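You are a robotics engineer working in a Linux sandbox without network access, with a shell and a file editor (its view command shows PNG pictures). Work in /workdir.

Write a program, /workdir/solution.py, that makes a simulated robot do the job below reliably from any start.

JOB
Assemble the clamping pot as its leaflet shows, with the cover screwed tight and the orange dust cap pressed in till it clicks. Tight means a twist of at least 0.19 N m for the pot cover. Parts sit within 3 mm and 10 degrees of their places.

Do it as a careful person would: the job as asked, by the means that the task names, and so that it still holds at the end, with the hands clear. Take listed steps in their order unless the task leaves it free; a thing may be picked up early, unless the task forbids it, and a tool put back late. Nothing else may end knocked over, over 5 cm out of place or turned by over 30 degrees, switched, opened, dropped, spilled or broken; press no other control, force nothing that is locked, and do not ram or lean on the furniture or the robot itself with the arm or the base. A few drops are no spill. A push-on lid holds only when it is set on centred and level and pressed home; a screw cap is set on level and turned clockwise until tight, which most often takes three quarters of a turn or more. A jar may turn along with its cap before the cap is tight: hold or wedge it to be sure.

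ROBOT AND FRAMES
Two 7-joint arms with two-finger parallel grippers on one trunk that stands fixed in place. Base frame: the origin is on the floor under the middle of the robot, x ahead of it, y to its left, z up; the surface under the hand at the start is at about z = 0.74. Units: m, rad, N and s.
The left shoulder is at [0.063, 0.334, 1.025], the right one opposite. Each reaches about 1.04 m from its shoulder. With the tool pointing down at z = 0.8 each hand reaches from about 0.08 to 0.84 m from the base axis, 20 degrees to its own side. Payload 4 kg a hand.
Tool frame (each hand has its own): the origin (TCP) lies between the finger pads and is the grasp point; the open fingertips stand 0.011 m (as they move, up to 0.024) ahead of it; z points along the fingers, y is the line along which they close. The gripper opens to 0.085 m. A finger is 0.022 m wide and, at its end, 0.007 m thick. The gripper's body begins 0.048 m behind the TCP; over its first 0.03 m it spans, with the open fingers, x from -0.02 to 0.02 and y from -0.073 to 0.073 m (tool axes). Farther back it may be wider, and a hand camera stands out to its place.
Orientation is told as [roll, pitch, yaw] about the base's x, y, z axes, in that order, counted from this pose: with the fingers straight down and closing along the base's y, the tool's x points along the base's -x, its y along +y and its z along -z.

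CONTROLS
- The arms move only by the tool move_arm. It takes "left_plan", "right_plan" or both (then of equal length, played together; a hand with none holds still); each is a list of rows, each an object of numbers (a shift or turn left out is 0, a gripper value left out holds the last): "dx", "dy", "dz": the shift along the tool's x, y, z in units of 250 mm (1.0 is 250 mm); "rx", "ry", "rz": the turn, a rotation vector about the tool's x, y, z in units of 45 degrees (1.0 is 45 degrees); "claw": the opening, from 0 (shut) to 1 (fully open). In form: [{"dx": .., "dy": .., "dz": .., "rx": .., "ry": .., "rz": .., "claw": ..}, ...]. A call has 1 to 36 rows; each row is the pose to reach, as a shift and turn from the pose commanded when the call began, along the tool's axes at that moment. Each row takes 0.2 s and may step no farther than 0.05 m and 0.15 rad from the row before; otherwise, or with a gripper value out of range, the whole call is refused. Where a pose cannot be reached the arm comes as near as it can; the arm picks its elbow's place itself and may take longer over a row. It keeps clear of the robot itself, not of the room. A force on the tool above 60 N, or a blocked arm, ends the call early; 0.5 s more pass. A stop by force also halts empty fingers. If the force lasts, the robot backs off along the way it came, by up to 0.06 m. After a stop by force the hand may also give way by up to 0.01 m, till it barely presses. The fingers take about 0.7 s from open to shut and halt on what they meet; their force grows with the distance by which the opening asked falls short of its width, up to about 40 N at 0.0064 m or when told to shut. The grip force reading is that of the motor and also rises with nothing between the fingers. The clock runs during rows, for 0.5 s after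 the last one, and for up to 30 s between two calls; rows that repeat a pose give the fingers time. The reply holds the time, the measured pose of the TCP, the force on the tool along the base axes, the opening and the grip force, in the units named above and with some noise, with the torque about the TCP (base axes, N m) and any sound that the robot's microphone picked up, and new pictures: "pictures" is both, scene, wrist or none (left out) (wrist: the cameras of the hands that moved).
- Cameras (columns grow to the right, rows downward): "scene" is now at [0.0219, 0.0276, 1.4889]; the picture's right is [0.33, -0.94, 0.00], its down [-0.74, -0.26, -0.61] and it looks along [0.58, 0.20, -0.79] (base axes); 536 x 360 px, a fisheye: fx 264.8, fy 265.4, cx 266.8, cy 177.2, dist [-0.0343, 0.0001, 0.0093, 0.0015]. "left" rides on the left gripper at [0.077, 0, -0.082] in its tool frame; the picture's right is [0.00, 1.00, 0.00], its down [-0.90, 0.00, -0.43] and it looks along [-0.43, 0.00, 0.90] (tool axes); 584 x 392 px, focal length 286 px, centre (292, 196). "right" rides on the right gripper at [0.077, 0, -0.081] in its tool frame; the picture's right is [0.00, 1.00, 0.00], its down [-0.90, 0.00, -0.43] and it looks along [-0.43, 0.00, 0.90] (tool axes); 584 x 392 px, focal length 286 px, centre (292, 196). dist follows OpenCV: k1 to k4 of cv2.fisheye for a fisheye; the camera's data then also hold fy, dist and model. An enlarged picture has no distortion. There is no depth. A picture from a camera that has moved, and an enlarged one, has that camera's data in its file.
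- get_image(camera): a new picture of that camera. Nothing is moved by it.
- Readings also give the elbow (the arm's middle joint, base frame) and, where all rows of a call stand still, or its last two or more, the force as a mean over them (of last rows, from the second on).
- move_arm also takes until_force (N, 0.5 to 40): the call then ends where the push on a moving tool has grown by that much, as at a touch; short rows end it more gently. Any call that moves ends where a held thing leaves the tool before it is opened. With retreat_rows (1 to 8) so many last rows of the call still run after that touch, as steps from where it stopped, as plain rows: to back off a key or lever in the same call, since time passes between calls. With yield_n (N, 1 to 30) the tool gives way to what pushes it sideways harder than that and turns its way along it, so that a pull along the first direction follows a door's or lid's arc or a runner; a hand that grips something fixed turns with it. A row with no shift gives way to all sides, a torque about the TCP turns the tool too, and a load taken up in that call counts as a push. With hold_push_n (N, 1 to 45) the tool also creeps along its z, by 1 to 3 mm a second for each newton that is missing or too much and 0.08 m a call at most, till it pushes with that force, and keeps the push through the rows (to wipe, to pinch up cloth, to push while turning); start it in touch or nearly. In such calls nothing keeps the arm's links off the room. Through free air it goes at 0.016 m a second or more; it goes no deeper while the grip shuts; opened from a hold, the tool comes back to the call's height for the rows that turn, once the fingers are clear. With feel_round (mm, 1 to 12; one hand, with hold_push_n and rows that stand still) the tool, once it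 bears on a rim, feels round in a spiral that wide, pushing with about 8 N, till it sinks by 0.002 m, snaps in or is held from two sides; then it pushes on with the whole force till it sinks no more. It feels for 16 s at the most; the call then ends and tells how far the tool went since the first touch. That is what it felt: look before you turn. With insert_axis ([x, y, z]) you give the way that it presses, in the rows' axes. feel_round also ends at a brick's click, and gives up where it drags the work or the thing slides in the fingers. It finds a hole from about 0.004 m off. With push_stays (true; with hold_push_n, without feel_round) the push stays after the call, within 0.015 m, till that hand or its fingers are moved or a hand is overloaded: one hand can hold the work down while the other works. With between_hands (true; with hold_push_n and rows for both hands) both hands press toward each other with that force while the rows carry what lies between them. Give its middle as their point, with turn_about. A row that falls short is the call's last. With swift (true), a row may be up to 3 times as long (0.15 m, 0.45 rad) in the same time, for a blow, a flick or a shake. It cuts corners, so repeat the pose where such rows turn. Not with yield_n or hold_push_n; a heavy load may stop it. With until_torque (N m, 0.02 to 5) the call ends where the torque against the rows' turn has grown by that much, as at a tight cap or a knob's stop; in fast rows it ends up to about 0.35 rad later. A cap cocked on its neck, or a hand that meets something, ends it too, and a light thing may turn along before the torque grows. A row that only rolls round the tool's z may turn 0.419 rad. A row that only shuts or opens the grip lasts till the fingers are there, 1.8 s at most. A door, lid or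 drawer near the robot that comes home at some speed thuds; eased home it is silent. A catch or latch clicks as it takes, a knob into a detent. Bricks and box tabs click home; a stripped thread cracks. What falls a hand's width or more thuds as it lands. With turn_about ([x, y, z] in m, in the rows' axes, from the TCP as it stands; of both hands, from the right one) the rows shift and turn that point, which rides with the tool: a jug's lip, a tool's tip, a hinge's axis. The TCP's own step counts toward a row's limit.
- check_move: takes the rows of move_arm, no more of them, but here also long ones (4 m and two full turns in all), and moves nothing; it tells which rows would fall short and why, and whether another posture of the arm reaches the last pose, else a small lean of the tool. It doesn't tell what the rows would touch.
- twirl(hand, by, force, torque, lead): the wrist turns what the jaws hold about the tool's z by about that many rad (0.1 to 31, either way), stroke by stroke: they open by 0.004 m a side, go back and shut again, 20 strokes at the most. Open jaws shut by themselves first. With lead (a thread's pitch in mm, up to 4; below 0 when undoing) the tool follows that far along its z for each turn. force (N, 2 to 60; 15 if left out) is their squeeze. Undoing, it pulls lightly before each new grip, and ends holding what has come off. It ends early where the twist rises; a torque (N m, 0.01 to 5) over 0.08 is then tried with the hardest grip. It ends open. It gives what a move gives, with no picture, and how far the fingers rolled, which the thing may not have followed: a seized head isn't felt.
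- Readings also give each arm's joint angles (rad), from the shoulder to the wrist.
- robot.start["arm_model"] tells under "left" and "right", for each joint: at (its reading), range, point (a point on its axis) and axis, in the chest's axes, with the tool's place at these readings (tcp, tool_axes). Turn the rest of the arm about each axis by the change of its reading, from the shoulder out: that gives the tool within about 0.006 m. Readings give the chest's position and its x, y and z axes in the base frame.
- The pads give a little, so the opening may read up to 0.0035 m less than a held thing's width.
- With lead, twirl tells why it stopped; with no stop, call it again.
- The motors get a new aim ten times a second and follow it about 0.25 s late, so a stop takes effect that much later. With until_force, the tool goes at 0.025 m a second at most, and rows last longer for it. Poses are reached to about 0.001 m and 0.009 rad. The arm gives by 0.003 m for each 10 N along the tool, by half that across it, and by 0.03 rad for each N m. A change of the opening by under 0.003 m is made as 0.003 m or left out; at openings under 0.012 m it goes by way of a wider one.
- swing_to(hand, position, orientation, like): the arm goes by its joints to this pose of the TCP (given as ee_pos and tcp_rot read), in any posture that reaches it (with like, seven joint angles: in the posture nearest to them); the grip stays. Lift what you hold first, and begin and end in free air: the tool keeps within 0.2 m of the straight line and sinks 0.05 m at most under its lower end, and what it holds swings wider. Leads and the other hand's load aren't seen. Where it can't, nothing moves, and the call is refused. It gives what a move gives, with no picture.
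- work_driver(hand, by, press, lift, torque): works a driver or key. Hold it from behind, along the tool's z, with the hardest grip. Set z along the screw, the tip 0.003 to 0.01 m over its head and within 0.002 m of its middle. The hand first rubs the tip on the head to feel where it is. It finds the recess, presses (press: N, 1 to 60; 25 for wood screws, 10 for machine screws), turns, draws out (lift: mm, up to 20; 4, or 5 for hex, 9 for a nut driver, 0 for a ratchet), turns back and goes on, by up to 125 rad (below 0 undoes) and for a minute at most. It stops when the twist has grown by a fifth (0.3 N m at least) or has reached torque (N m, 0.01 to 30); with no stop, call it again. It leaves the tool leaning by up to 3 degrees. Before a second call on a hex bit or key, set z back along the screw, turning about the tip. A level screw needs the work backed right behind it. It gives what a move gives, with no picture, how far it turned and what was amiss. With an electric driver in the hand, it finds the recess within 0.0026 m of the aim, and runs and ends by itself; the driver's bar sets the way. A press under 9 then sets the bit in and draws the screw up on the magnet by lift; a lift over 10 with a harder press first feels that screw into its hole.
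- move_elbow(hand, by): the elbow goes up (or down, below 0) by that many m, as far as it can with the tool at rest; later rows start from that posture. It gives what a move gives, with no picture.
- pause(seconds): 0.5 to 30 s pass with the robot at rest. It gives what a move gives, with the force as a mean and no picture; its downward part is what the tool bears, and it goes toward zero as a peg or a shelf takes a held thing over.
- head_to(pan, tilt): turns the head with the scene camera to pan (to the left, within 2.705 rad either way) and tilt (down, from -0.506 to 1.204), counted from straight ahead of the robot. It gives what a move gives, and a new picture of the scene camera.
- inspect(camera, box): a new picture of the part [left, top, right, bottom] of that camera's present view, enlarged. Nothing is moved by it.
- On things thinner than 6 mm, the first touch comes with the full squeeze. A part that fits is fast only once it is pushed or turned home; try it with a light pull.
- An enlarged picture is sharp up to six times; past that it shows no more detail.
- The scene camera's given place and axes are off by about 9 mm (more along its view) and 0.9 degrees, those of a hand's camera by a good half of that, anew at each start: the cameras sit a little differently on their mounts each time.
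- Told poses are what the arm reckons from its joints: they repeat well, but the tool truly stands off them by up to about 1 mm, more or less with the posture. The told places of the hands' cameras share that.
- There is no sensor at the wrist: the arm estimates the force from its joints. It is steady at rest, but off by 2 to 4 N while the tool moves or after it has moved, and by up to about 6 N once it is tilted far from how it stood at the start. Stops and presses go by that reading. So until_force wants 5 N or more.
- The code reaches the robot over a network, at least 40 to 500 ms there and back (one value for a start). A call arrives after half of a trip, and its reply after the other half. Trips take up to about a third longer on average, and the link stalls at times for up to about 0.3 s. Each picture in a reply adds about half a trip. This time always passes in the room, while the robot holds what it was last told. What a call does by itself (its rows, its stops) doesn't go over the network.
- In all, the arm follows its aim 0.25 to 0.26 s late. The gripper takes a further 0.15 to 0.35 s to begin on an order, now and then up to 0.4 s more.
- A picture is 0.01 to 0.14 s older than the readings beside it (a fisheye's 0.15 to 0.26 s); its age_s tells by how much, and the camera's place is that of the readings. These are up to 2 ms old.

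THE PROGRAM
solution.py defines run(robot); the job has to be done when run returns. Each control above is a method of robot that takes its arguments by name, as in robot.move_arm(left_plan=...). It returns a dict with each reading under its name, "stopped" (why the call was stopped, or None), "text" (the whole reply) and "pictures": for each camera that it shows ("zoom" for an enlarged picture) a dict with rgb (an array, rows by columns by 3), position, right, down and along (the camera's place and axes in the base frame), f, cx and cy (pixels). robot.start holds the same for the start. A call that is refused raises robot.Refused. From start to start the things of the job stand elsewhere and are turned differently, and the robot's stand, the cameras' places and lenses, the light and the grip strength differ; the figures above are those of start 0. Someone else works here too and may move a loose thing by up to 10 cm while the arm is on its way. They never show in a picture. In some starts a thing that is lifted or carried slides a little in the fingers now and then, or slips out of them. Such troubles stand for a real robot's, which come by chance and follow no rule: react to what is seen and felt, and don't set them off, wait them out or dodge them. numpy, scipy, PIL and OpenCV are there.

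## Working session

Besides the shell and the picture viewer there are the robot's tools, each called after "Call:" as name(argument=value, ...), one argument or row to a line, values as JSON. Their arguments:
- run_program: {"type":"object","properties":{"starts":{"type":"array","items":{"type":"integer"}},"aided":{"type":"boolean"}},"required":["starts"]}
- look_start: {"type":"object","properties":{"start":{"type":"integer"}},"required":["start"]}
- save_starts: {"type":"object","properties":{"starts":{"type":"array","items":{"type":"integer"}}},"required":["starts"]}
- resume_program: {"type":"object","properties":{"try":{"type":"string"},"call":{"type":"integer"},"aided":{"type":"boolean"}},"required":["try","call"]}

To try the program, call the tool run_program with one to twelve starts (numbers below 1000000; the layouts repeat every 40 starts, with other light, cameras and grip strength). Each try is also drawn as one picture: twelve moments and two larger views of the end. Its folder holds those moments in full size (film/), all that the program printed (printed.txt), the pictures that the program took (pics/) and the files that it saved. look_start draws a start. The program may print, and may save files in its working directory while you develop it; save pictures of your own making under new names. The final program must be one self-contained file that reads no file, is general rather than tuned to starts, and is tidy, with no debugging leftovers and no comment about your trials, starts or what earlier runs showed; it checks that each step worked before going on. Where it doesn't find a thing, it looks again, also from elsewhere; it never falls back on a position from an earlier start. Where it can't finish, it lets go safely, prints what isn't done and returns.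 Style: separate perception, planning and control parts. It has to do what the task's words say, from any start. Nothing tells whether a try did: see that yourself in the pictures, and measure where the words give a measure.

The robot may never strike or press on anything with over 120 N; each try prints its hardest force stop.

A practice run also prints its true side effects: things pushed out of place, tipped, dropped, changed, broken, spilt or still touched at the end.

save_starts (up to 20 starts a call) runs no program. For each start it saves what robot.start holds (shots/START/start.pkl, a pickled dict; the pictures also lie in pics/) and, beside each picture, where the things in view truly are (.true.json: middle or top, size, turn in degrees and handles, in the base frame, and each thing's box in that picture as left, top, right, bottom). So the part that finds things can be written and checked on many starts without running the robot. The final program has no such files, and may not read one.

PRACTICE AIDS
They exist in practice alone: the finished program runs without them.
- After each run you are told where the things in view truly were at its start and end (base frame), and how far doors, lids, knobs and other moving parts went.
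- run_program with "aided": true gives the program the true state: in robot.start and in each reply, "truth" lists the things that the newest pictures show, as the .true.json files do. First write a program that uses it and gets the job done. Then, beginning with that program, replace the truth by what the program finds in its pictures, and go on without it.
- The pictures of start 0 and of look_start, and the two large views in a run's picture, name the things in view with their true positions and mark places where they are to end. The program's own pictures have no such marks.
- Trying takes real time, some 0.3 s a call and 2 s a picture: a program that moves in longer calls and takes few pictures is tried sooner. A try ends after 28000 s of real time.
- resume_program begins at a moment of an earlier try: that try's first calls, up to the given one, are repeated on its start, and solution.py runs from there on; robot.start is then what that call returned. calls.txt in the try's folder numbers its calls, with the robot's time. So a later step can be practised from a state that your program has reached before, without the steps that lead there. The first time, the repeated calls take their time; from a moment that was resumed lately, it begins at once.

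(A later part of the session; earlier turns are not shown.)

```bash
cd /workdir; cat src/25_finding.py
```

```text
# ======================================================================================
# Perception: finding the board and the parts
# ======================================================================================


def find_board(view):
    """The rough pose of the base, from the blue board in a picture of the head camera."""
    top = TopView(view, BOARD_TOP, 4 * MM, bounds=((0.1, -1.0), (1.3, 1.0)))
    blue = (has_colour(top.rgb, BLUE) & top.valid).astype(np.uint8)
    outline = largest_patch(top, cv2.morphologyEx(blue, cv2.MORPH_OPEN, np.ones((3, 3))))
    if outline is None:
        return None
    middle, sides, degrees = cv2.minAreaRect(outline)
    if not np.allclose(sorted(sides), 2 * np.array(BOARD_SLAB.half), atol=0.04):
        return None
    axes = turn(UP * wrap(np.radians(degrees + 90 * (sides[0] > sides[1])), np.pi))
    return Pose([*middle, BOARD_TOP] - axes @ [*BOARD_SLAB.at, 0], axes)


def find_leaflet(view, base):
    """Steps that cover the leaflet, which leans back behind the board, in the base's axes."""
    top = TopView(view, TABLE_TOP, 4 * MM, bounds=(base.p[:2] + (0.08, -0.6), base.p[:2] + (0.3, 0.3)))
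    paper = (has_colour(top.rgb, GREY) & top.valid & (top.rgb.min(-1) > 110)).astype(np.uint8)
    outline = largest_patch(top, cv2.morphologyEx(paper, cv2.MORPH_CLOSE, np.ones((5, 5))))
    if outline is None or np.ptp(outline[:, 1]) < 0.15:
        return []
    foremost = [(outline[outline[:, 1] == y, 0].min(), y, 0.0) for y in np.unique(outline[:, 1])]
    front = base.local(foremost)

    def on_line(yaw):
        beyond = front @ heading(yaw)
        return front[abs(beyond - np.median(beyond)) < 5 * MM]

    yaw = max(np.arange(-0.6, 0.6, 0.02), key=lambda yaw: len(on_line(yaw)))
    foot = on_line(yaw) @ turn(UP * yaw)
    half = 0.05, LEAFLET_WIDTH - np.ptp(foot[:, 1]) / 2
    middle = np.array([foot[:, 0].mean() + half[0], foot[:, 1].min() + np.ptp(foot[:, 1]) / 2, 0])
    return [
        Prism(0.0, LEAFLET_HEIGHT * (k + 1) / 5, 0.0, half, (turn(UP * yaw) @ (middle + [0.024 * k, 0, 0]))[:2], yaw)
        for k in range(5)
    ]


def largest_patch(top, mask):
    """The outline (x, y) of the largest patch of a mask, or None."""
    outlines = cv2.findContours(mask, cv2.RETR_EXTERNAL, cv2.CHAIN_APPROX_NONE)[0]
    if not outlines:
        return None
    columns, rows = max(outlines, key=cv2.contourArea)[:, 0].T
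    return top.points[rows, columns, :2].astype(np.float32)


def find_base(view, rough):
    """The pose of the base as one close view shows it, or None."""
    top = TopView(view, BOARD_TOP + 22 * MM, MM)
    score = top.ring_likeness([32 * MM], 1.2 * MM) * top.mean(has_colour(top.rgb, GREY), 35 * MM, 50 * MM)
    fits = [
        fit_pose([view], BASE, Pose(point, rough.R).at_height(BOARD_TOP), [5 * MM, 5 * MM, 0.01, 0.015, 0.015, 0.05],
                 4 * MM)
        for point in top.peaks(score, 0.25, 0.03, most=2)
    ]
    pose, quality = max(fits, key=lambda fit: fit[1], default=(None, 0))
    return pose if quality > 0.4 else None


def calibrate(views, poses):
    """Finds how a hand's camera sits askew on its mount, from views of the base taken all round.

    `poses` are the poses of the base that the single views show. Returns the correction of
    the camera, the pose of the base, and the share of its edges that the views then confirm.
    """
    guess = Pose(np.mean([pose.p for pose in poses], axis=0), turn(UP * poses[0].yaw)).at_height(BOARD_TOP)
    spread = [5 * MM, 5 * MM, 0.01, 0.01, 0.01, 0.01, 0.03, 0.03, 0.1]

    def unpack(values):
        return Pose(values[:3], turn(values[3:6])), guess @ Pose([*values[6:8], 0], turn(UP * values[8]))

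    def misses(values):
        skew, base = unpack(values)
        return np.concatenate([found.misses((found.view.camera @ skew).inverse() @ base) for found in matches])

    values = np.zeros(9)
    for reach, tolerance in [(0.5, 20), (0.5, 2), (2, 0.7), (1, 0.3), (0.5, 0.2)]:
        matches = [match(view, BASE, pose, reach * MM) for view, pose in zip(views, poses)]
        values = solve(misses, values, spread, tolerance * MM)
        skew, base = unpack(values)
        if tolerance < 10:
            poses = [view.camera @ (view.camera @ skew).inverse() @ base for view in views]
    return skew, base, np.mean([agreement(view, BASE, pose) for view, pose in zip(views, poses)])


class Sighting:
    """A part, and where it was last seen or put."""

    def __init__(self, part, pose, quality=1.0):
        self.part, self.pose, self.quality = part, pose, quality

    def solids(self):
        return [prism.placed(self.pose) for prism in self.part.body]

    @property
    def lies(self):
        return self.part is SPRING and self.pose.tilt > np.pi / 4


class Bench:
    """What is known about the work place: its fixed things, the loose parts and the fitted ones."""

    def __init__(self, base, walls):
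        self.base, self.walls = base, walls
        self.loose, self.fitted = [], []

    def with_moved(self, seen, there):
        """The bench as it would be with one loose part elsewhere."""
        bench = Bench(self.base, self.walls)
        bench.loose, bench.fitted = [other for other in self.loose if other is not seen] + [there], self.fitted
        return bench

    def solids(self, without=None):
        fixed = [prism.placed(self.base) for prism in BOARD.body + BASE.body + self.walls]
        return fixed + [prism for seen in self.loose + self.fitted if seen is not without for prism in seen.solids()]

    def support(self, points, part):
        """The height of the surface that would bear a part with its middle over these points."""
        discs = [seen for seen in self.loose + self.fitted if not seen.part.small and seen.part is not part]
        bearers = [(BOARD, self.base), (BASE, self.base)] + [(seen.part, seen.pose) for seen in discs if part.small]
        level = np.full(np.shape(points)[:-1], TABLE_TOP)
        for shape, pose in bearers:
            tops = [np.where(solid.aside(points) < 0, solid.high, 0) for solid in placed(shape.body, pose)]
            surface = np.max(tops, axis=0)
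            for hollow in placed(shape.hollows, pose) if part.small else []:
                surface = np.where(hollow.aside(points) < -3.5 * MM, hollow.low, surface)
            level = np.maximum(level, surface)
        return level

    def resting(self, view, point, part, axes=np.eye(3), above=0.0):
        """The pose of a part at rest whose middle, or a point `above` it, is seen at `point`."""
        levels = np.arange(TABLE_TOP + 0.1, TABLE_TOP - 2 * MM, -MM)
        ray = np.array([view.along_ray(point, z) for z in levels + part.stance(axes) + above])
        first = np.argmax(self.support(ray, part) > levels - 0.5 * MM)
        return Pose(ray[first] - UP * above, axes)

    def update(self, view, level=BOARD_TOP):
        """Replaces what was known about the loose parts in a view by what it shows."""
        self.loose = [seen for seen in self.loose if not view.shows(seen.pose.p, seen.part.radius + 0.012)]
        shown = []
        for finder in (find_discs, find_springs, find_balls):
            for seen in finder(view, self, level):
                if any(same_thing(view, seen, other) for other in shown):
                    continue
                shown.append(seen)
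                if not any(other.part is seen.part and same_thing(view, seen, other) for other in self.fitted):
                    self.loose = [other for other in self.loose if not same_thing(view, seen, other)] + [seen]
        return [seen for seen in shown if seen in self.loose]


def placed(prisms, pose):
    return [prism.placed(pose) for prism in prisms]


def same_thing(view, seen, other):
    """Whether two sightings are alike in size and lie on one line of sight."""
    smaller, larger = sorted((seen.part.radius, other.part.radius))
    apart = gap(view.along_ray(seen.pose.p, other.pose.p[2]), other.pose.p)
    return larger < 1.5 * smaller and apart < 1.4 * smaller


# For each disc: the height of its face, the circles on it, its colour and where that shows (mm).
DISC_LOOKS = {
    CAGE: (5.5, [28.4, 12], BRASS, (13, 27)),
    PISTON: (2.5, [28.4], GREY, (13, 26)),
    COVER: (35, [25, 10.2], GREY, (12, 23)),
    CAP: (0, [15], ORANGE, (0, 12)),
}


def find_discs(view, bench, level):
    """Finds the cage, the piston, the cover and the dust cap by their round edges."""
    found = []
    for part, (face, radii, colour, band) in DISC_LOOKS.items():
        top = TopView(view, level + part.half_height + face * MM, 0.8 * MM)
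        tinted = top.mean(has_colour(top.rgb, colour), *np.multiply(band, MM)) > (0.15 if part is CAGE else 0.7)
        score = top.ring_likeness(np.multiply(radii, MM), 1.5 * MM) * tinted
        for point in top.peaks(score, 0.2, part.radius, most=3):
            axes = cage_axes(top, point) if part is CAGE else np.eye(3)
            guess = Pose(point - UP * face * MM, axes)
            fits = [fit_pose([view], part, guess, [6 * MM, 6 * MM, 8 * MM, tilt, tilt, 0.1], 4 * MM) for tilt in (0, 0.15)]
            pose, quality = max(fits, key=lambda fit: fit[1] - 0.3 * fit[0].tilt)
            if quality > 0.6 and view.shows(pose.p, part.radius / 2):
                found.append(Sighting(part, pose, quality))
    return sorted(found, key=lambda seen: (seen.part is not CAGE, -seen.quality))


def cage_axes(top, middle):
    """How the cage with its middle here is turned, by where its three pockets are."""
    pockets = top.ring_likeness([6.8 * MM], MM)
    turns = [turn(UP * yaw) for yaw in np.arange(0, 2 * np.pi / 3, 0.04)]
    places = np.array([[middle + axes @ seat.p for seat in BALL_SEATS] for axes in turns])
    return turns[np.argmax(top.read(pockets, places).sum(1))]


SPRING_ATTITUDES = [np.eye(3)] + [turn(np.pi / 2 * heading(yaw)) for yaw in np.arange(0, np.pi, np.pi / 12)]


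def find_springs(view, bench, level):
    """Finds the springs, standing or lying, by the shape of the yellow patches."""
    _, labels = cv2.connectedComponents(view.yellow)
    cut_off = np.r_[labels[0], labels[-1], labels[:, 0], labels[:, -1]]
    yellow = view.yellow & ~np.isin(labels, cut_off)
    for seen in bench.loose + bench.fitted:
        if seen.part is CAGE:
            yellow[view.silhouette(seen.pose.apply(CAGE.surface), MM) > 0] = 0
    found = []
    for _ in range(10):
        _, labels, stats, middles = cv2.connectedComponentsWithStats(yellow)
        if len(stats) < 2:
            break
        patch = 1 + np.argmax(stats[1:, cv2.CC_STAT_AREA])
        point = view.ground_point(middles[patch], level + 0.01)
        if stats[patch, cv2.CC_STAT_AREA] < (6 * MM * view.scale(point)) ** 2:
            break
        guesses = [slide_spring(view, bench, yellow, bench.resting(view, point, SPRING, axes)) for axes in SPRING_ATTITUDES]
        guess, overlap = max(guesses, key=lambda pair: pair[1])
        pose, quality = fit_pose([view], SPRING, guess, [3 * MM, 3 * MM, MM, 0.03, 0.03, 0.2], 1.5 * MM)
        if overlap + quality > 0.6:
            found.append(Sighting(SPRING, pose, quality))
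            yellow[view.silhouette(pose.apply(SPRING.surface), MM) > 0] = 0
        else:
            yellow[labels == patch] = 0
    return found


def slide_spring(view, bench, yellow, pose):
    """Slides a spring's silhouette to where it best covers the yellow; returns pose and overlap."""
    body, halo = (view.silhouette(pose.apply(SPRING.surface), margin) for margin in (0, 2 * MM))
    bore = np.logical_and(*(view.silhouette(pose.apply(circle(3.5, z)[0]), 0) for z in (-11, 11)))
    middle, reach = tuple(np.round(view.project(pose.p))), int(0.016 * view.scale(pose.p))
    pattern = cv2.getRectSubPix(np.float32(2.0 * body - halo - 2.0 * bore), (2 * reach + 1,) * 2, middle)
    window = cv2.getRectSubPix(np.float32(yellow), (4 * reach + 1,) * 2, middle)
    _, overlap, _, corner = cv2.minMaxLoc(cv2.matchTemplate(window, pattern, cv2.TM_CCORR))
    point = view.ground_point(view.project(pose.p) + corner - reach, pose.p[2])
    return bench.resting(view, point, SPRING, pose.R), overlap / max(np.sum(pattern > 0), 1)


def find_balls(view, bench, level):
    """Finds the balls: a glint in the middle of a grey, round patch."""
    top = TopView(view, level + BALL.radius, 0.5 * MM)
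    whiteness = top.rgb.min(-1)
    glint = top.mean(whiteness, 0, 1.1 * MM)
    around = cv2.dilate(glint, np.uint8(abs(abs(top.spots(4 * MM)) - 3.9 * MM) < 0.3 * MM))
    rounded = cv2.dilate(top.ring_likeness([4.6 * MM, 6 * MM], 0.5 * MM), np.ones((7, 7))) > 0.33
    grey = (top.mean(has_colour(top.rgb, GREY), 1.5 * MM, 3.2 * MM) > 0.85) & (glint > 120)
    pins = bench.base.apply(np.c_[PINS, [11.4, 11.4]] * MM)
    found = []
    for point in top.peaks((glint - around) / (glint + 30) * rounded * grey, 0.17, 8 * MM):
        if all(gap(view.along_ray(point, pin[2]), pin) > 4 * MM for pin in pins):
            guess = bench.resting(view, point, BALL)
            pose, quality = fit_pose([view], BALL, guess, [2 * MM, 2 * MM, 0, 0, 0, 0], 1.5 * MM)
            if quality > 0.35:
                found.append(Sighting(BALL, bench.resting(view, pose.p, BALL), quality))
    return found


def measure(from_above, close_up, bench, seen):
    """Refines a sighting from two directions. A part that is all but level on its support is made so."""
    part, views = seen.part, [from_above, close_up]
    tilt = 0.0 if part is BALL else 0.15
    pose, _ = fit_pose(views, part, seen.pose, [3 * MM, 3 * MM, 4 * MM, tilt, tilt, 0.1], 2.5 * MM)
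    axis = -pose.axis if pose.axis[2] < 0 else pose.axis
    level = unit(axis * [1, 1, 0]) if seen.lies else UP
    flat = Pose(pose.p, turn(arc_between(axis, level)) @ pose.R)
    flat = flat.at_height(float(bench.support(pose.p, part)) + part.stance(flat.R))
    if np.linalg.norm(axis - level) < (0.12 if part.small else 0.07) and abs(flat.p[2] - pose.p[2]) < 3 * MM:
        pose, _ = fit_pose(views, part, flat, [2 * MM, 2 * MM, 0, 0, 0, 0.1], MM)
    near, quality = fit_pose([close_up], part, pose, [MM, MM, 0, 0, 0, 0], MM)
    return Sighting(part, Pose((pose.p + near.p) / 2, pose.R), quality)


def measure_in_hand(view, part, tool, held):
    """Where a part sits in the fingers, given where it was gripped; also returns the fit's quality."""
    still = [0.7 * MM, 0.7 * MM, 0.1 * MM, 0, 0, 0]
    pose, quality = fit_pose([view], part, tool @ held, still, 1.5 * MM, tool.R)
    if quality < 0.75 or np.linalg.norm(tool.local(pose.p) - held.p) > 1.2 * MM:
        slid = [0.7 * MM, 0.7 * MM, 4 * MM, 0, 0.0 if part is BALL else 0.15, 0]
        for z in (0, 4, 8):
            guess = (tool @ held).raised(-z * MM)
            other, better = fit_pose([view], part, guess, slid, 3 * MM, tool.R)
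            if better > quality + 0.1:
                pose, quality = other, better
    return tool.inverse() @ pose, quality


def height_over(view, part, seat):
    """How high a part stands over its seat, from a slanting view; None if it isn't seen there."""
    spread = [0.3 * MM, 0.3 * MM, 4 * MM, 0.05, 0.05, 0]
    fits = [fit_pose([view], part, seat.raised(by * MM), spread, 2.5 * MM) for by in (0, 4)]
    pose, quality = max(fits, key=lambda fit: fit[1])
    return pose.p[2] - seat.p[2] if quality > 0.4 else None


def between_pads(held):
    """A pose in the tool's axes as the closing pads leave it: centred and square between them."""
    square = turn(arc_between(held.axis, unit(held.axis * [1, 0, 1])))
    return Pose(held.p * [1, 0, 1], square @ held.R)


def sits_in(seen, seat):
    """Whether a part seen from above is in a seat."""
    askew = abs(wrap(seen.pose.yaw - seat.yaw, 2 * np.pi / 3)) if seen.part is CAGE else 0.0
    return gap(seen.pose.p, seat.p) < 2.6 * MM and seen.pose.tilt < 0.12 and askew < 0.14
```

```bash
cd /workdir; cat src/30_planning.py
```

```text
# ======================================================================================
# Planning: reach, clearance, grips and ways
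# ======================================================================================

UPPER_ARM, FOREARM, WRIST_TO_TCP = 0.4208, 0.3143, 0.3095
FULL_OPENING = 0.085
FINGER_HALF_WIDTH = 11 * MM


class Reach:
    """What one arm can do with its elbow up."""

    def __init__(self, shoulder):
        self.shoulder = shoulder

    def azimuth(self, point):
        return bearing(point - self.shoulder)

    def posture(self, tool):
        """Distance from shoulder to wrist, and the three wrist angles, for a pose of the tool."""
        span = tool.p - WRIST_TO_TCP * tool.axis - self.shoulder
        stretch = float(np.linalg.norm(span))
        droop = np.arccos(np.clip((stretch**2 + FOREARM**2 - UPPER_ARM**2) / (2 * stretch * FOREARM), -1, 1))
        slope = np.arcsin(span[2] / stretch) - droop
        forearm = np.cos(slope) * heading(bearing(span)) + np.sin(slope) * UP
        hinge, level = unit(cross(forearm, tool.axis)), heading(bearing(span) + np.pi / 2)
        swivel = np.arctan2(cross(level, hinge) @ forearm, level @ hinge)
        roll = np.arctan2(cross(hinge, tool.R[:, 1]) @ tool.axis, -tool.R[:, 1] @ hinge)
        return stretch, swivel, np.arccos(np.clip(forearm @ tool.axis, -1, 1)), roll

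    def strain(self, tool, headroom=0.07):
        """How awkward it is to hold a pose and to rise from it; infinite where that can't be done."""
        _, swivel, bend, roll = self.posture(tool)
        wrist = tool.p - WRIST_TO_TCP * tool.axis - self.shoulder
        stretch = np.linalg.norm(wrist + UP * headroom)
        if not (0.28 < np.hypot(*wrist[:2]) and stretch < 0.722 and 0.35 < bend < 1.85 and abs(roll) < 2.55):
            return np.inf
        return 20 * max(stretch - 0.68, 0) + 0.12 * roll**2 + 0.3 * swivel**2 + (np.inf if abs(swivel) > 1.9 else 0)


def tip_ahead(width):
    """How far the fingertips stand ahead of the TCP at an opening."""
    return np.sqrt(0.05715**2 - (width / 2 - 0.0055) ** 2) - 0.0326


# Cross sections of a finger (mm): distance from its tip, thickness, half width.
FINGER = [(0, 7.2, 11), (2.5, 7.4, 11), (5, 7.8, 11), (7.5, 10.5, 11), (10, 13.5, 11), (14, 15.5, 11),
          (20, 16.5, 11), (28, 18, 12), (38, 22, 13), (48, 32, 14), (58, 34, 20)]
# Cross sections of the body, the wrist and the camera (mm, tool axes): half sides, z and middle.
HAND_BODY = [((20, 73), -48, (0, 0)), ((40, 73), -78, (0, 0)), ((42, 48), -120, (0, 0)), ((47, 47), -170, (0, 0)),
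             ((50, 50), -230, (0, 0)), ((65, 65), -310, (0, 0)), ((22, 28), -74, (80, 0)), ((26, 28), -112, (86, 0))]


@cache
def hand_points(opening, grip):
    """Points on the hand, in the tool's axes, as it closes from `opening` to `grip`."""
    sections = [rectangle(half, z, at, 7)[0] for half, z, at in HAND_BODY]
    for back, thickness, half_width in FINGER:
        for side in (-1, 1):
            at = 0, side * (opening / MM + thickness) / 2
            sections.append(rectangle((half_width, thickness / 2), tip_ahead(grip) / MM - back, at, 4)[0])
    return np.vstack(sections)


def clearance(solids, tools, points, enough):
    """For each pose of the tool, the room (up to `enough`) round points that ride with it.

    All that lies under a solid counts as solid, so a pose with room can be reached from straight
    above. Room above a solid counts double, as heights are known best and felt for.
    """
    world = np.array([tool.apply(points) for tool in tools])
    room = np.minimum(2 * (world[..., 2].min(1) - TABLE_TOP), enough)
    lowest, middle = world[..., 2].min(0), world.mean((0, 1))
    spread = np.linalg.norm((world - middle)[..., :2], axis=-1).max(0)
    for solid in solids:
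        near = world[:, (lowest < solid.high + enough) & (spread + enough > solid.aside(middle))]
        if near.size:
            aside, above = solid.aside(near), 2 * (near[..., 2] - solid.high)
            apart = np.hypot(np.maximum(aside, 0), np.maximum(above, 0)) + np.minimum(np.maximum(aside, above), 0)
            room = np.minimum(room, apart.min(1))
    return room


class Grip(NamedTuple):
    """A way to hold a part: the poses of the tool that give it, and what speaks against it."""

    cost: float
    opening: float
    tools: list


class Move(NamedTuple):
    """One arm takes a part at `pick` and lets it go at `goal`, with the tool at `place`."""

    merit: float
    arm: "Arm"
    seen: Sighting
    opening: float
    pick: Pose
    place: Pose
    goal: Pose
    final: bool = False


YAWS = np.arange(36) * np.pi / 18
LEAST_ROOM = 0.7 * MM
STEEP_PITCH = np.radians(60)


def openings(part):
    """Openings before a grip, with their costs."""
    margins = [(0, 10), (1.0, 6), (2.0, 4)] if part.small else [(0, 15), (1.2, 8)]
    return [(cost, part.grip + margin * MM) for cost, margin in margins]


def grips_from_above(seen):
    """Grips across a part whose axis points more or less up, cheapest first."""
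    part, pose = seen.part, seen.pose
    upright = Pose(pose.p, turn(arc_between(UP, pose.axis * np.sign(pose.axis[2]))))
    choices = product(openings(part), part.tips.items(), (0, 0.15, -0.15, 0.3, -0.3, 0.45, -0.45),
                      (0, 3, -3, 6, -6) if part.small else (0,))
    priced = [(cost + shallow + 5 * abs(pitch) + 0.2 * abs(aside), opening, tips * MM, pitch, aside)
              for (cost, opening), (tips, shallow), pitch, aside in choices]
    for cost, opening, tips, pitch, aside in sorted(priced):
        back = Pose([aside * MM, 0, -tip_ahead(part.grip)])
        yield Grip(cost, opening, [upright @ Pose(UP * tips, attitude(yaw, pitch)) @ back for yaw in YAWS])


def grips_of_lying(seen):
    """Grips straight down on a lying spring, cheapest first."""
    yaws = bearing(seen.pose.axis) + np.array([0, np.pi])
    choices = product(openings(SPRING), (-3, -1), (0, 0.2, -0.2, 0.4, -0.4), (0, 5, -5, 10, -10))
    priced = [(cost + 0.6 * (tips + 3) + 5 * abs(pitch) + 0.15 * abs(aside), opening, tips, pitch, aside)
              for (cost, opening), tips, pitch, aside in choices]
    for cost, opening, tips, pitch, aside in sorted(priced):
        back = Pose([aside * MM, 0, -tip_ahead(SPRING.grip)])
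        yield Grip(cost, opening, [Pose(seen.pose.p + UP * tips * MM, attitude(yaw, pitch)) @ back for yaw in yaws])


def grips_to_raise(seen):
    """Slanting grips on one end of a lying spring, from which the hand can stand it on the other."""
    corner = Pose([FINGER_HALF_WIDTH, 0, -tip_ahead(SPRING.grip)])
    yaws = bearing(seen.pose.axis) + np.array([0, np.pi])
    tools = [Pose(seen.pose.p + 5 * MM * heading(yaw) - 4.3 * MM * UP, attitude(yaw, STEEP_PITCH)) for yaw in yaws]
    yield Grip(0.0, SPRING.grip + 10 * MM, [tool @ corner for tool in tools])


def goal_poses(seen, pick, target):
    """The poses that a part gripped at `pick` may take at a target, turned about the vertical."""
    axis = seen.pose.axis
    if seen.part is SPRING and axis @ pick.axis > 0:
        axis = -axis
    axes = turn(arc_between(axis, target.axis)) @ seen.pose.R
    if target.tilt > np.pi / 4:
        flat = turn(UP * (bearing(target.axis) - bearing(seen.pose.axis))) @ seen.pose.R
        return [Pose(target.p, turn(UP * yaw) @ flat) for yaw in (0, np.pi)]
    if seen.part is CAGE:
        return [Pose(target.p, turn(UP * yaw) @ target.R) for yaw in YAWS[::12]]
    return [Pose(target.p, turn(UP * yaw) @ axes) for yaw in YAWS]


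def plan_transfer(bench, arms, seen, target, grips):
    """The best move that takes a part to a target with one of these grips, or None."""
    solids, part, best = bench.solids(without=seen), seen.part, None

    def rate(arm, tools, points, enough, effort):
        merits = np.array([-arm.reach.strain(tool) - effort(tool) for tool in tools])
        able = np.flatnonzero(np.isfinite(merits))
        if len(able):
            room = clearance(solids, [tools[k] for k in able], points, enough)
            merits[able] += np.where(room < LEAST_ROOM, -np.inf, (room - enough) / MM)
        return merits

    arms = [arm for arm in arms if max(gap(arm.reach.shoulder, p) for p in (seen.pose.p, target.p)) < 0.88]
    for grip in grips(seen):
        if best and best.merit > -grip.cost - 0.5:
            break
        points = hand_points(grip.opening, part.grip)
        for arm in arms:
            picks = rate(arm, grip.tools, points, 4 * MM, lambda tool: 0.25 * angle_between(arm.aim.R, tool.R) + 0.8 * arm.parked)
            for k in np.argsort(-picks)[: 8 if part is CAGE else 1]:
                if not np.isfinite(picks[k]):
                    break
                pick = grip.tools[k]
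                goals, hold = goal_poses(seen, pick, target), seen.pose.inverse() @ pick
                parting = hand_points(parting_width(part), part.grip)
                places = rate(arm, [goal @ hold for goal in goals], parting, 3 * MM,
                              lambda tool: 0.1 * angle_between(pick.R, tool.R))
                merit, goal = picks[k] + places.max() - grip.cost, goals[places.argmax()]
                if np.isfinite(merit) and (best is None or merit > best.merit):
                    best = Move(merit, arm, seen, grip.opening, pick, goal @ hold, goal)
    return best


def parting_width(part):
    """How far the fingers open to let a part go."""
    return part.grip + (6 if part.small else 10) * MM


def free_spots(bench, arms, seen):
    """Places on the board with room round them and in reach of both arms, best first."""
    x, y = np.meshgrid(np.arange(-0.15, 0.1, 0.02), np.arange(-0.28, 0.29, 0.02))
    spots = bench.base.apply(np.stack([x.ravel(), y.ravel(), 0 * x.ravel()], axis=1))
    slab, *solids = bench.solids(without=seen)
    room = np.min([-slab.aside(spots) + 0.01] + [solid.aside(spots) for solid in solids], axis=0) - seen.part.radius
    far = np.max([np.linalg.norm((spots - arm.reach.shoulder)[:, :2], axis=1) for arm in arms], axis=0)
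    merits = np.minimum(room, 0.05) - 0.4 * np.maximum(far - 0.67, 0) - 0.02 * np.linalg.norm(spots - seen.pose.p, axis=1)
    chosen = []
    for k in np.argsort(-merits):
        if len(chosen) < 6 and room[k] > 0.012 and all(gap(spots[k], spot) > 0.05 for spot in chosen):
            chosen.append(spots[k])
    return chosen


def plan_set_aside(bench, arms, seen, grips, seat=None):
    """A move that stands a part on a free spot, from which one more can take it to a given seat."""
    for spot in free_spots(bench, arms, seen):
        move = plan_transfer(bench, arms, seen, Pose(spot + UP * seen.part.half_height), grips)
        if move and (seat is None or plan_onward(bench, arms, seen, move.goal, seat)):
            return move
    return None


def plan_onward(bench, arms, seen, pose, seat):
    """The move to the seat that would follow once a part stands at `pose`."""
    there = Sighting(seen.part, pose)
    return plan_transfer(bench.with_moved(seen, there), arms, there, seat, grips_from_above)


def plan_raising(bench, arms, seen, seat):
    """A move that stands a lying spring up, or first lays it where there is room for that."""
    if abs(seen.pose.p[2] - SPRING.radius - BOARD_TOP) < 2 * MM and seen.pose.tilt > 1.5:
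        move = plan_set_aside(bench, arms, seen, grips_to_raise, seat)
        if move and move.merit > -6:
            return move
    for spot in free_spots(bench, arms, seen):
        options = []
        for yaw in YAWS[:18:2]:
            there = Sighting(SPRING, Pose(spot + UP * SPRING.radius, turn(np.pi / 2 * heading(yaw))))
            raising = plan_set_aside(bench.with_moved(seen, there), arms, there, grips_to_raise)
            if raising and raising.merit > -5:
                options.append((raising.merit, there.pose))
        for _, pose in sorted(options, key=lambda option: -option[0]):
            move = plan_transfer(bench, arms, seen, pose, grips_of_lying)
            if move:
                return move
    return None


def plan_next_move(bench, arms, seen, seat):
    """The next move on a part's way to its seat; that may be to clear another part off it."""
    others = sorted((other for other in bench.loose if other is not seen), key=lambda other: gap(other.pose.p, seen.pose.p))
    riders = [other for other in others if not seen.part.small and gap(other.pose.p, seen.pose.p) < seen.part.radius]
    if not riders:
        if seen.lies:
            move = plan_raising(bench, arms, seen, seat)
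        else:
            move = plan_transfer(bench, arms, seen, seat, grips_from_above)
            if move is None or move.merit < -5:
                relay = plan_set_aside(bench, arms, seen, grips_from_above, seat)
                if relay and (move is None or relay.merit > move.merit + 2):
                    return relay
            move = move and move._replace(final=True)
        if move:
            return move
    for other in riders or others:
        if gap(other.pose.p, seen.pose.p) < other.part.radius + seen.part.radius + 0.025:
            move = plan_raising(bench, arms, other, None) if other.lies else plan_set_aside(bench, arms, other, grips_from_above)
            if move:
                return move
    return None


def tool_for(goal, tool, held, part):
    """The pose of the tool nearest in attitude to `tool` that brings a held part to its goal."""
    axes = turn(arc_between(tool.R @ held.axis, goal.axis)) @ tool.R
    if part is CAGE:
        axes = turn(UP * wrap(goal.yaw - bearing(axes @ held.R[:, 0]), 2 * np.pi / 3)) @ axes
    return Pose(goal.p - axes @ held.p, axes)


def plan_view(arm, solids, point, distance, yaw, slant, pitch):
    """A pose of the tool from which its camera sees a point, `slant` short of the tool's axis, or None.

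    The tool leans where the point is far or near, and keeps farther off where things are in the way.
    """
    points = hand_points(FULL_OPENING, FULL_OPENING)
    for farther, lean in product((0, 0.03, 0.06), sorted(np.arange(-8, 13) * 0.06, key=abs)):
        axes = turn(-lean * heading(arm.reach.azimuth(point) + np.pi / 2)) @ attitude(yaw, pitch)
        sight = axes @ [-np.sin(slant), 0, np.cos(slant)]
        tool = Pose(point - (distance + farther) * sight - axes @ arm.mount.p, axes)
        if np.isfinite(arm.reach.strain(tool, 0.02)) and clearance(solids, [tool], points, 0.02)[0] > 0.015:
            return tool
    return None


def raised_clear(solids, tool, points, room, least):
    """The pose straight above `tool`, by `least` or more, at which the points have this much room."""
    above = [tool.raised(rise) for rise in np.arange(least, 0.15, 2 * MM)]
    clear = clearance(solids, above, points, room) >= room
    return above[np.argmax(clear)] if clear.any() else above[0]


def between(reach, start, goal, step):
    """Poses from start to goal at most `step` apart, turning the way round that the wrist allows."""
    (lean_from, yaw_from), (lean_to, yaw_to) = lean_and_yaw(start.R), lean_and_yaw(goal.R)

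    def line(spin):
        swing = abs(spin) + np.linalg.norm(lean_to - lean_from)
        count = int(np.ceil(max(np.linalg.norm(goal.p - start.p) / step, swing / 0.14, 1)))
        return [
            Pose(start.p + k * (goal.p - start.p), turn(lean_from + k * (lean_to - lean_from)) @ attitude(yaw_from + k * spin))
            for k in np.arange(1, count + 1) / count
        ]

    spin = wrap(yaw_to - yaw_from)
    roll = np.unwrap([reach.posture(pose)[3] for pose in [start] + line(spin)])[-1]
    return line(spin + wrap(roll) - roll)


def least_heights(solids, tools, points, aside, above):
    """For each pose of the tool, the lowest height at which points that ride with it pass over all solids."""
    world = np.array([tool.apply(points) for tool in tools])
    ground = np.full(world.shape[:2], TABLE_TOP)
    for solid in solids:
        ground = np.maximum(ground, np.where(solid.aside(world) < aside, solid.high, 0))
    return np.array([tool.p[2] for tool in tools]) + (ground + above - world[..., 2]).max(1)


def plan_route(reach, solids, start, goal, points, step, above):
    """Poses along a low way from start to goal, on which the points stay well above all solids.

    The way bends towards the robot where it would else have to climb.
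    """
    options = []
    for bend in (0, 0.06, 0.12, 0.18):
        corners = [start, start.shifted([-bend, 0, 0]), goal.shifted([-bend, 0, 0]), goal] if bend else [start, goal]
        way = [start] + [pose for a, b in zip(corners, corners[1:]) for pose in between(reach, a, b, step)]
        needed = np.maximum(least_heights(solids, way, points, 0.01 + step / 2, above), min(start.p[2], goal.p[2]))
        climb = max(needed.max() - max(start.p[2], goal.p[2]) - 0.04, 0)
        needed[[0, -1]] = np.maximum(needed[[0, -1]], [start.p[2], goal.p[2]])
        rows = np.arange(len(way))
        heights = (needed - 0.7 * step * abs(rows - rows[:, None])).max(1)
        options.append((climb + bend / 10, [pose.at_height(z) for pose, z in zip(way, heights)]))
        if not climb:
            break
    way = min(options, key=lambda option: option[0])[1]
    return between(reach, start, way[0], step / 2) + way + between(reach, way[-1], goal, step / 2)
```

```bash
cd /workdir; cat src/40_control.py; cat dev/wrap.py
```

```text
# ======================================================================================
# Control: one arm with its gripper and camera
# ======================================================================================


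class Setback(Exception):
    """A step went wrong in a way that allows another try."""


class Unfinished(Exception):
    """The job can't be brought to its end."""


class Arm:
    """Moves an arm in the bench's coordinates, which differ from its own by a small offset."""

    def __init__(self, robot, side):
        self.robot, self.side, self.reading = robot, side, robot.start
        self.sign = 1.0 if side == "left" else -1.0
        self.offset, self.skew = np.zeros(3), Pose()
        self.aim, self.parked, self.heard = self.pose, False, ""
        chest = Pose(robot.start["chest position"], np.transpose(robot.start["chest axes"]))
        self.reach = Reach(chest.apply(robot.start["arm_model"][side]["point"][1]))
        self.lens = View(robot.start["pictures"][side])
        self.mount = self.pose.inverse() @ self.lens.camera
        rest = self.reach.shoulder + [0.27, 0.23 * self.sign, 0.0]
        self.rest = Pose(rest, attitude(self.reach.azimuth(rest) + np.pi))

    def read(self, name):
        return self.reading[f"{self.side}_{name}"]

    @property
    def pose(self):
        axes = Rotation.from_euler("xyz", self.read("tcp_rot")).as_matrix() @ POINTING_DOWN
        return Pose(self.read("ee_pos") - self.offset, axes)

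    @property
    def width(self):
        return self.read("width")

    def call(self, control, **arguments):
        """Runs one of the robot's controls and keeps its readings."""
        try:
            self.reading, self.parked = getattr(self.robot, control)(**arguments), False
        except self.robot.Refused as refusal:
            raise Setback(f"{control} was refused: {refusal}") from refusal
        self.heard += self.reading.get("heard", "")
        return self.reading["stopped"]

    def play(self, poses, width=None, **options):
        """Takes the tool through poses, one a row. Returns why it was stopped, or None."""
        while poses:
            rows = []
            for pose in poses[:36]:
                step = self.aim.inverse() @ pose
                spin = Rotation.from_matrix(step.R).as_rotvec()
                if np.linalg.norm(spin) > 2.9:
                    break
                row = dict(zip(("dx", "dy", "dz", "rx", "ry", "rz"), np.r_[step.p / 0.25, spin / (np.pi / 4)].tolist()))
                rows.append(row if width is None else {**row, "claw": float(min(width / FULL_OPENING, 1.0))})
            stopped = self.call("move_arm", **{f"{self.side}_plan": rows}, **options)
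            self.aim, poses = poses[len(rows) - 1], poses[len(rows) :]
            if stopped:
                self.aim = self.pose
                if "left the tool" in stopped:
                    raise Setback("the part slipped out of the fingers")
                return stopped
            astray = np.linalg.norm(self.aim.p - self.pose.p) > 0.012 or angle_between(self.aim.R, self.pose.R) > 0.06
            if astray and not options:
                self.aim = self.pose
                raise Setback(f"the {self.side} arm fell short")
        return None

    def follow(self, poses, width=None):
        """Goes through free air from pose to pose and comes to rest at the last."""
        stopped = self.play(poses + poses[-1:] * 2, width)
        if stopped:
            raise Setback(f"the {self.side} arm was {stopped}")
        self.aim = self.pose

    def go(self, goal, step=0.01, width=None):
        self.follow(between(self.reach, self.aim, goal, step), width)

    def home_in(self, goal):
        """Makes up for what is left between the tool and a goal close by."""
        for _ in range(3):
            error = self.pose.inverse() @ goal
            if np.linalg.norm(error.apply([0, 0, 0.03]) - [0, 0, 0.03]) < 0.3 * MM and angle_between(error.R, np.eye(3)) < 0.01:
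                break
            self.go(goal)

    def feel_to(self, z, step, force):
        """Takes the tool straight down or up to a height, unless a force holds it. Returns whether one does."""
        line = self.aim
        for _ in range(4):
            before = self.aim.p[2]
            if not self.play(between(self.reach, self.aim, line.at_height(z), step), until_force=force):
                return False
            self.aim = line.at_height(self.pose.p[2])
            if abs(before - self.aim.p[2]) < 0.4 * MM:
                break
        return True

    def set_fingers(self, width):
        """Opens or shuts the fingers where they are, without pressing up or down."""
        self.play([self.aim.at_height(self.pose.p[2])] * 3, width)

    def twirl(self, by, torque):
        """Turns a threaded part until the twist rises to a torque. Returns how far, or None if it doesn't rise."""
        rolled, lead = 0.0, float(np.sign(by)) * THREAD_PITCH_MM
        while rolled < abs(by):
            stopped = self.call("twirl", hand=self.side, by=float(np.clip(by, -12, 12)), force=30, torque=torque, lead=lead)
            self.aim = self.pose
            rolled += max(abs(self.reading["fingers rolled"]), 2.0)
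            if stopped:
                return rolled if "torque asked for" in stopped else None
        return None

    def rise(self, by, step=0.01):
        self.go(self.aim.raised(by), step)

    def park(self):
        """Brings the empty hand to rest beside the robot, with the arm in its plain posture."""
        joints = [-self.sign * self.reach.azimuth(self.rest.p), 0.0, 0.0, 2.0, 0.0, 1.1, 0.0]
        orientation = Rotation.from_matrix(self.rest.R @ POINTING_DOWN).as_euler("xyz")
        position = self.rest.p + self.offset
        self.call("swing_to", hand=self.side, position=position.tolist(), orientation=orientation.tolist(), like=joints)
        self.aim, self.parked = self.pose, True

    def look(self, point, field):
        """An enlarged picture that spans `field` across at a point."""
        seen = (self.pose @ self.mount @ self.skew).local(point)
        half = np.clip(field / 2 * self.lens.focal[0] / seen[2], self.lens.size[0] / 12, self.lens.size[0] / 2)
        half = half * self.lens.size / self.lens.size[0]
        middle = np.clip(self.lens.pixels(seen), half, self.lens.size - half)
        box = np.r_[middle - half, middle + half].astype(int).tolist()
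        view = View(self.robot.inspect(camera=self.side, box=box)["pictures"]["zoom"])
        view.camera = (view.camera @ self.skew).shifted(-self.offset)
        return view


# ---- development logging
import builtins as _b, pickle as _pk, traceback as _tb, time as _time
_LOG=open('log.txt','w'); _VIEWS=[]; _STATE={'job':None,'n':0,'set':[]}
def _say(*a):
    j=_STATE['job']; t=max(x.reading['clock'] for x in j.arms) if j else 0
    _b.print('%6.1f #%d'%(t,_STATE['n']),*a,file=_LOG,flush=True)
def print(*a):
    _say('>>',*a)
    if not str(a[0]).startswith('Done'): _STATE['set'].append(str(a[0])[:110])
def _r(x,n=1): return np.round(np.array(x,float)*1000,n).tolist()
def _ps(p,rel=True):
    b=_STATE['job'].bench.base.p if rel else 0
    return '%s t%.0f y%.0f'%(_r(p.p-b),np.degrees(p.tilt),np.degrees(p.yaw))
def _hook(owner,name,after):
    f=getattr(owner,name) if owner else globals()[name]
    def g(*a,**k):
        r=f(*a,**k)
        try: after(r,*a,**k)
        except Exception: _say('LOGFAIL',_tb.format_exc())
        return r
    setattr(owner,name,g) if owner else globals().__setitem__(name,g)
class _Robot:
    def __init__(s,r): s.r=r; s.start=r.start; s.Refused=r.Refused
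    def __getattr__(s,n):
        def g(**k):
            _STATE['n']+=1; o=getattr(s.r,n)(**k)
            if n=='inspect': _STATE['truth']=o.get('truth')
            h=[l for l in o['text'].split('\n') if l.startswith(('heard','fingers rolled')) or 'since the first' in l]
            if h or (o.get('stopped') and 'force on the tool changed' not in o['stopped']): _say('   ',n,(o.get('stopped') or '')[:110],h,o.get('heard',''))
            return o
        return g
def _look(v,arm,point,field):
    _VIEWS.append(dict(n=_STATE['n'],jpg=cv2.imencode('.png',v.rgb.clip(0,255).astype(np.uint8))[1],cam=(v.camera.p,v.camera.R),focal=v.focal,middle=v.middle,side=arm.side,tool=(arm.pose.p,arm.pose.R),width=arm.width,truth=_STATE.get('truth'),items=[])); v.rec=_VIEWS[-1]
_NAMES={SPRING:'die spring',PISTON:'pot piston',CAGE:'ball cage',BALL:'steel ball',COVER:'pot cover',CAP:'dust cap'}
def _true(v,part,pose):
    T=v.rec['truth'] or []; c=[t for t in T if t['name']==_NAMES[part]]
    if not c or 'B' not in _STATE: return ''
    off=np.r_[(_STATE['B']-_STATE['job'].bench.base.p)[:2],0]; t=min(c,key=lambda t:np.linalg.norm(t['centre']-pose.p))
    return 'ERR%s tilt%s'%(_r(pose.p+off-t['centre']),t['tilt'])
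def _item(v,part,pose): v.rec['items'].append((part.name,pose.p,pose.R))
_hook(Arm,'look',_look)
def _upd(r,bench,v,level=0):
    for s in r: _item(v,s.part,s.pose)
    _say('  see',' '.join('%s%s%s q%.1f'%(s.part.name[:3],_r(s.pose.p-bench.base.p,0 if len(r)>5 else 1),'t%.0f'%np.degrees(s.pose.tilt) if s.pose.tilt>.05 else '',s.quality) for s in r).replace('.0,',',').replace('.0]',']').replace(', ',','))
_hook(Bench,'update',_upd)
_hook(None,'calibrate',lambda r,V,P:_say('cal',len(V),_r(r[0].p),_r(Rotation.from_matrix(r[0].R).as_rotvec()),_ps(r[1],0),'yaw %.4f q%.2f'%(r[1].yaw,r[2])))
def _meas(r,a,b,bench,seen): _item(b,r.part,r.pose); _say('  measure',r.part.name,_ps(r.pose),'d',_r(r.pose.p-seen.pose.p),'q%.2f'%r.quality,_true(b,r.part,r.pose))
_hook(None,'measure',_meas)
def _slip(v,part,tool,held):
    T=v.rec['truth'] or []; c=[t for t in T if t['name']==_NAMES[part]]; v.rec['held']=(part.name,held.p,held.R)
    if not c or 'B' not in _STATE: return ''
    off=np.r_[(_STATE['B']-_STATE['job'].bench.base.p)[:2],0]; p=(tool@held).p; t=min(c,key=lambda t:np.linalg.norm(t['centre']-p))
    return 'TRUEd%s'%_r(tool.local(t['centre']-off)-held.p)
def _hand(r,v,part,tool,held): _item(v,part,tool@r[0]); _say('  inhand d',_r(r[0].p-held.p),'rot %.1f'%np.degrees(angle_between(r[0].R,held.R)),'q%.2f'%r[1],_true(v,part,tool@r[0]),_slip(v,part,tool,held))
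_hook(None,'measure_in_hand',_hand)
_hook(Job,'close_in',lambda m,*a:_say('MOVE',m.seen.part.name,m.arm.side,'final' if m.final else 'aside','merit %.1f open %.0f'%(m.merit,m.opening*1000),'pick',_ps(m.pick),'place',_ps(m.place)))
_hook(Arm,'feel_to',lambda r,arm,z,step,force:_say('  feel',r,'dz %.1f'%((arm.pose.p[2]-z)*1000),'dxy',_r((arm.pose.p-arm.aim.p)[:2]),'F',np.round(arm.read('ft_force')).tolist()))
_hook(Arm,'home_in',lambda r,arm,g:np.linalg.norm(arm.pose.p-g.p)>.0004 and _say('  home',_r(arm.pose.p-g.p),'%.3f'%angle_between(arm.pose.R,g.R)))
_hook(Arm,'set_fingers',lambda r,arm,w:_say('  fingers %.1f -> %.1f'%(w*1000,arm.width*1000)))
_hook(Arm,'park',lambda r,arm:_say('park',arm.side,np.round(arm.read('joint angles'),2).tolist()))
_hook(Job,'empty_seats',lambda r,*a:_say('  empty',len(r)))
_hook(Job,'prepare',lambda r,j:_say('board yaw %.4f'%j.bench.base.yaw,'offset',_r(j.arms[1].offset)))
_hook(None,'height_over',lambda r,v,part,seat:_say('  height',r and round(r*1000,1),_true(v,part,seat)))
_init=Job.__init__
def _ini(s,r): _init(s,r); _STATE['job']=s
Job.__init__=_ini
_Set=Setback.__init__
def _seti(s,*a):
    _Set(s,*a); j=_STATE['job']; _say('   !',a[0],'q',np.round(j.arm.read('joint angles'),2).tolist(),'at',_r(j.arm.pose.p,0))
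Setback.__init__=_seti
_run=run
def run(robot):
    for t in robot.start.get('truth',[]):
        if t['name']=='clamping pot base': _STATE['B']=np.array(t['centre'])
    try: _run(_Robot(robot))
    except Exception: _say(_tb.format_exc()); _STATE['set'].append('CRASH '+_tb.format_exc()[-300:])
    _pk.dump(_VIEWS,open('views.pkl','wb')); _say('end cpu %.0f'%_time.process_time())
    _b.print('; '.join(_STATE['set'])[-500:] or 'clean')
```

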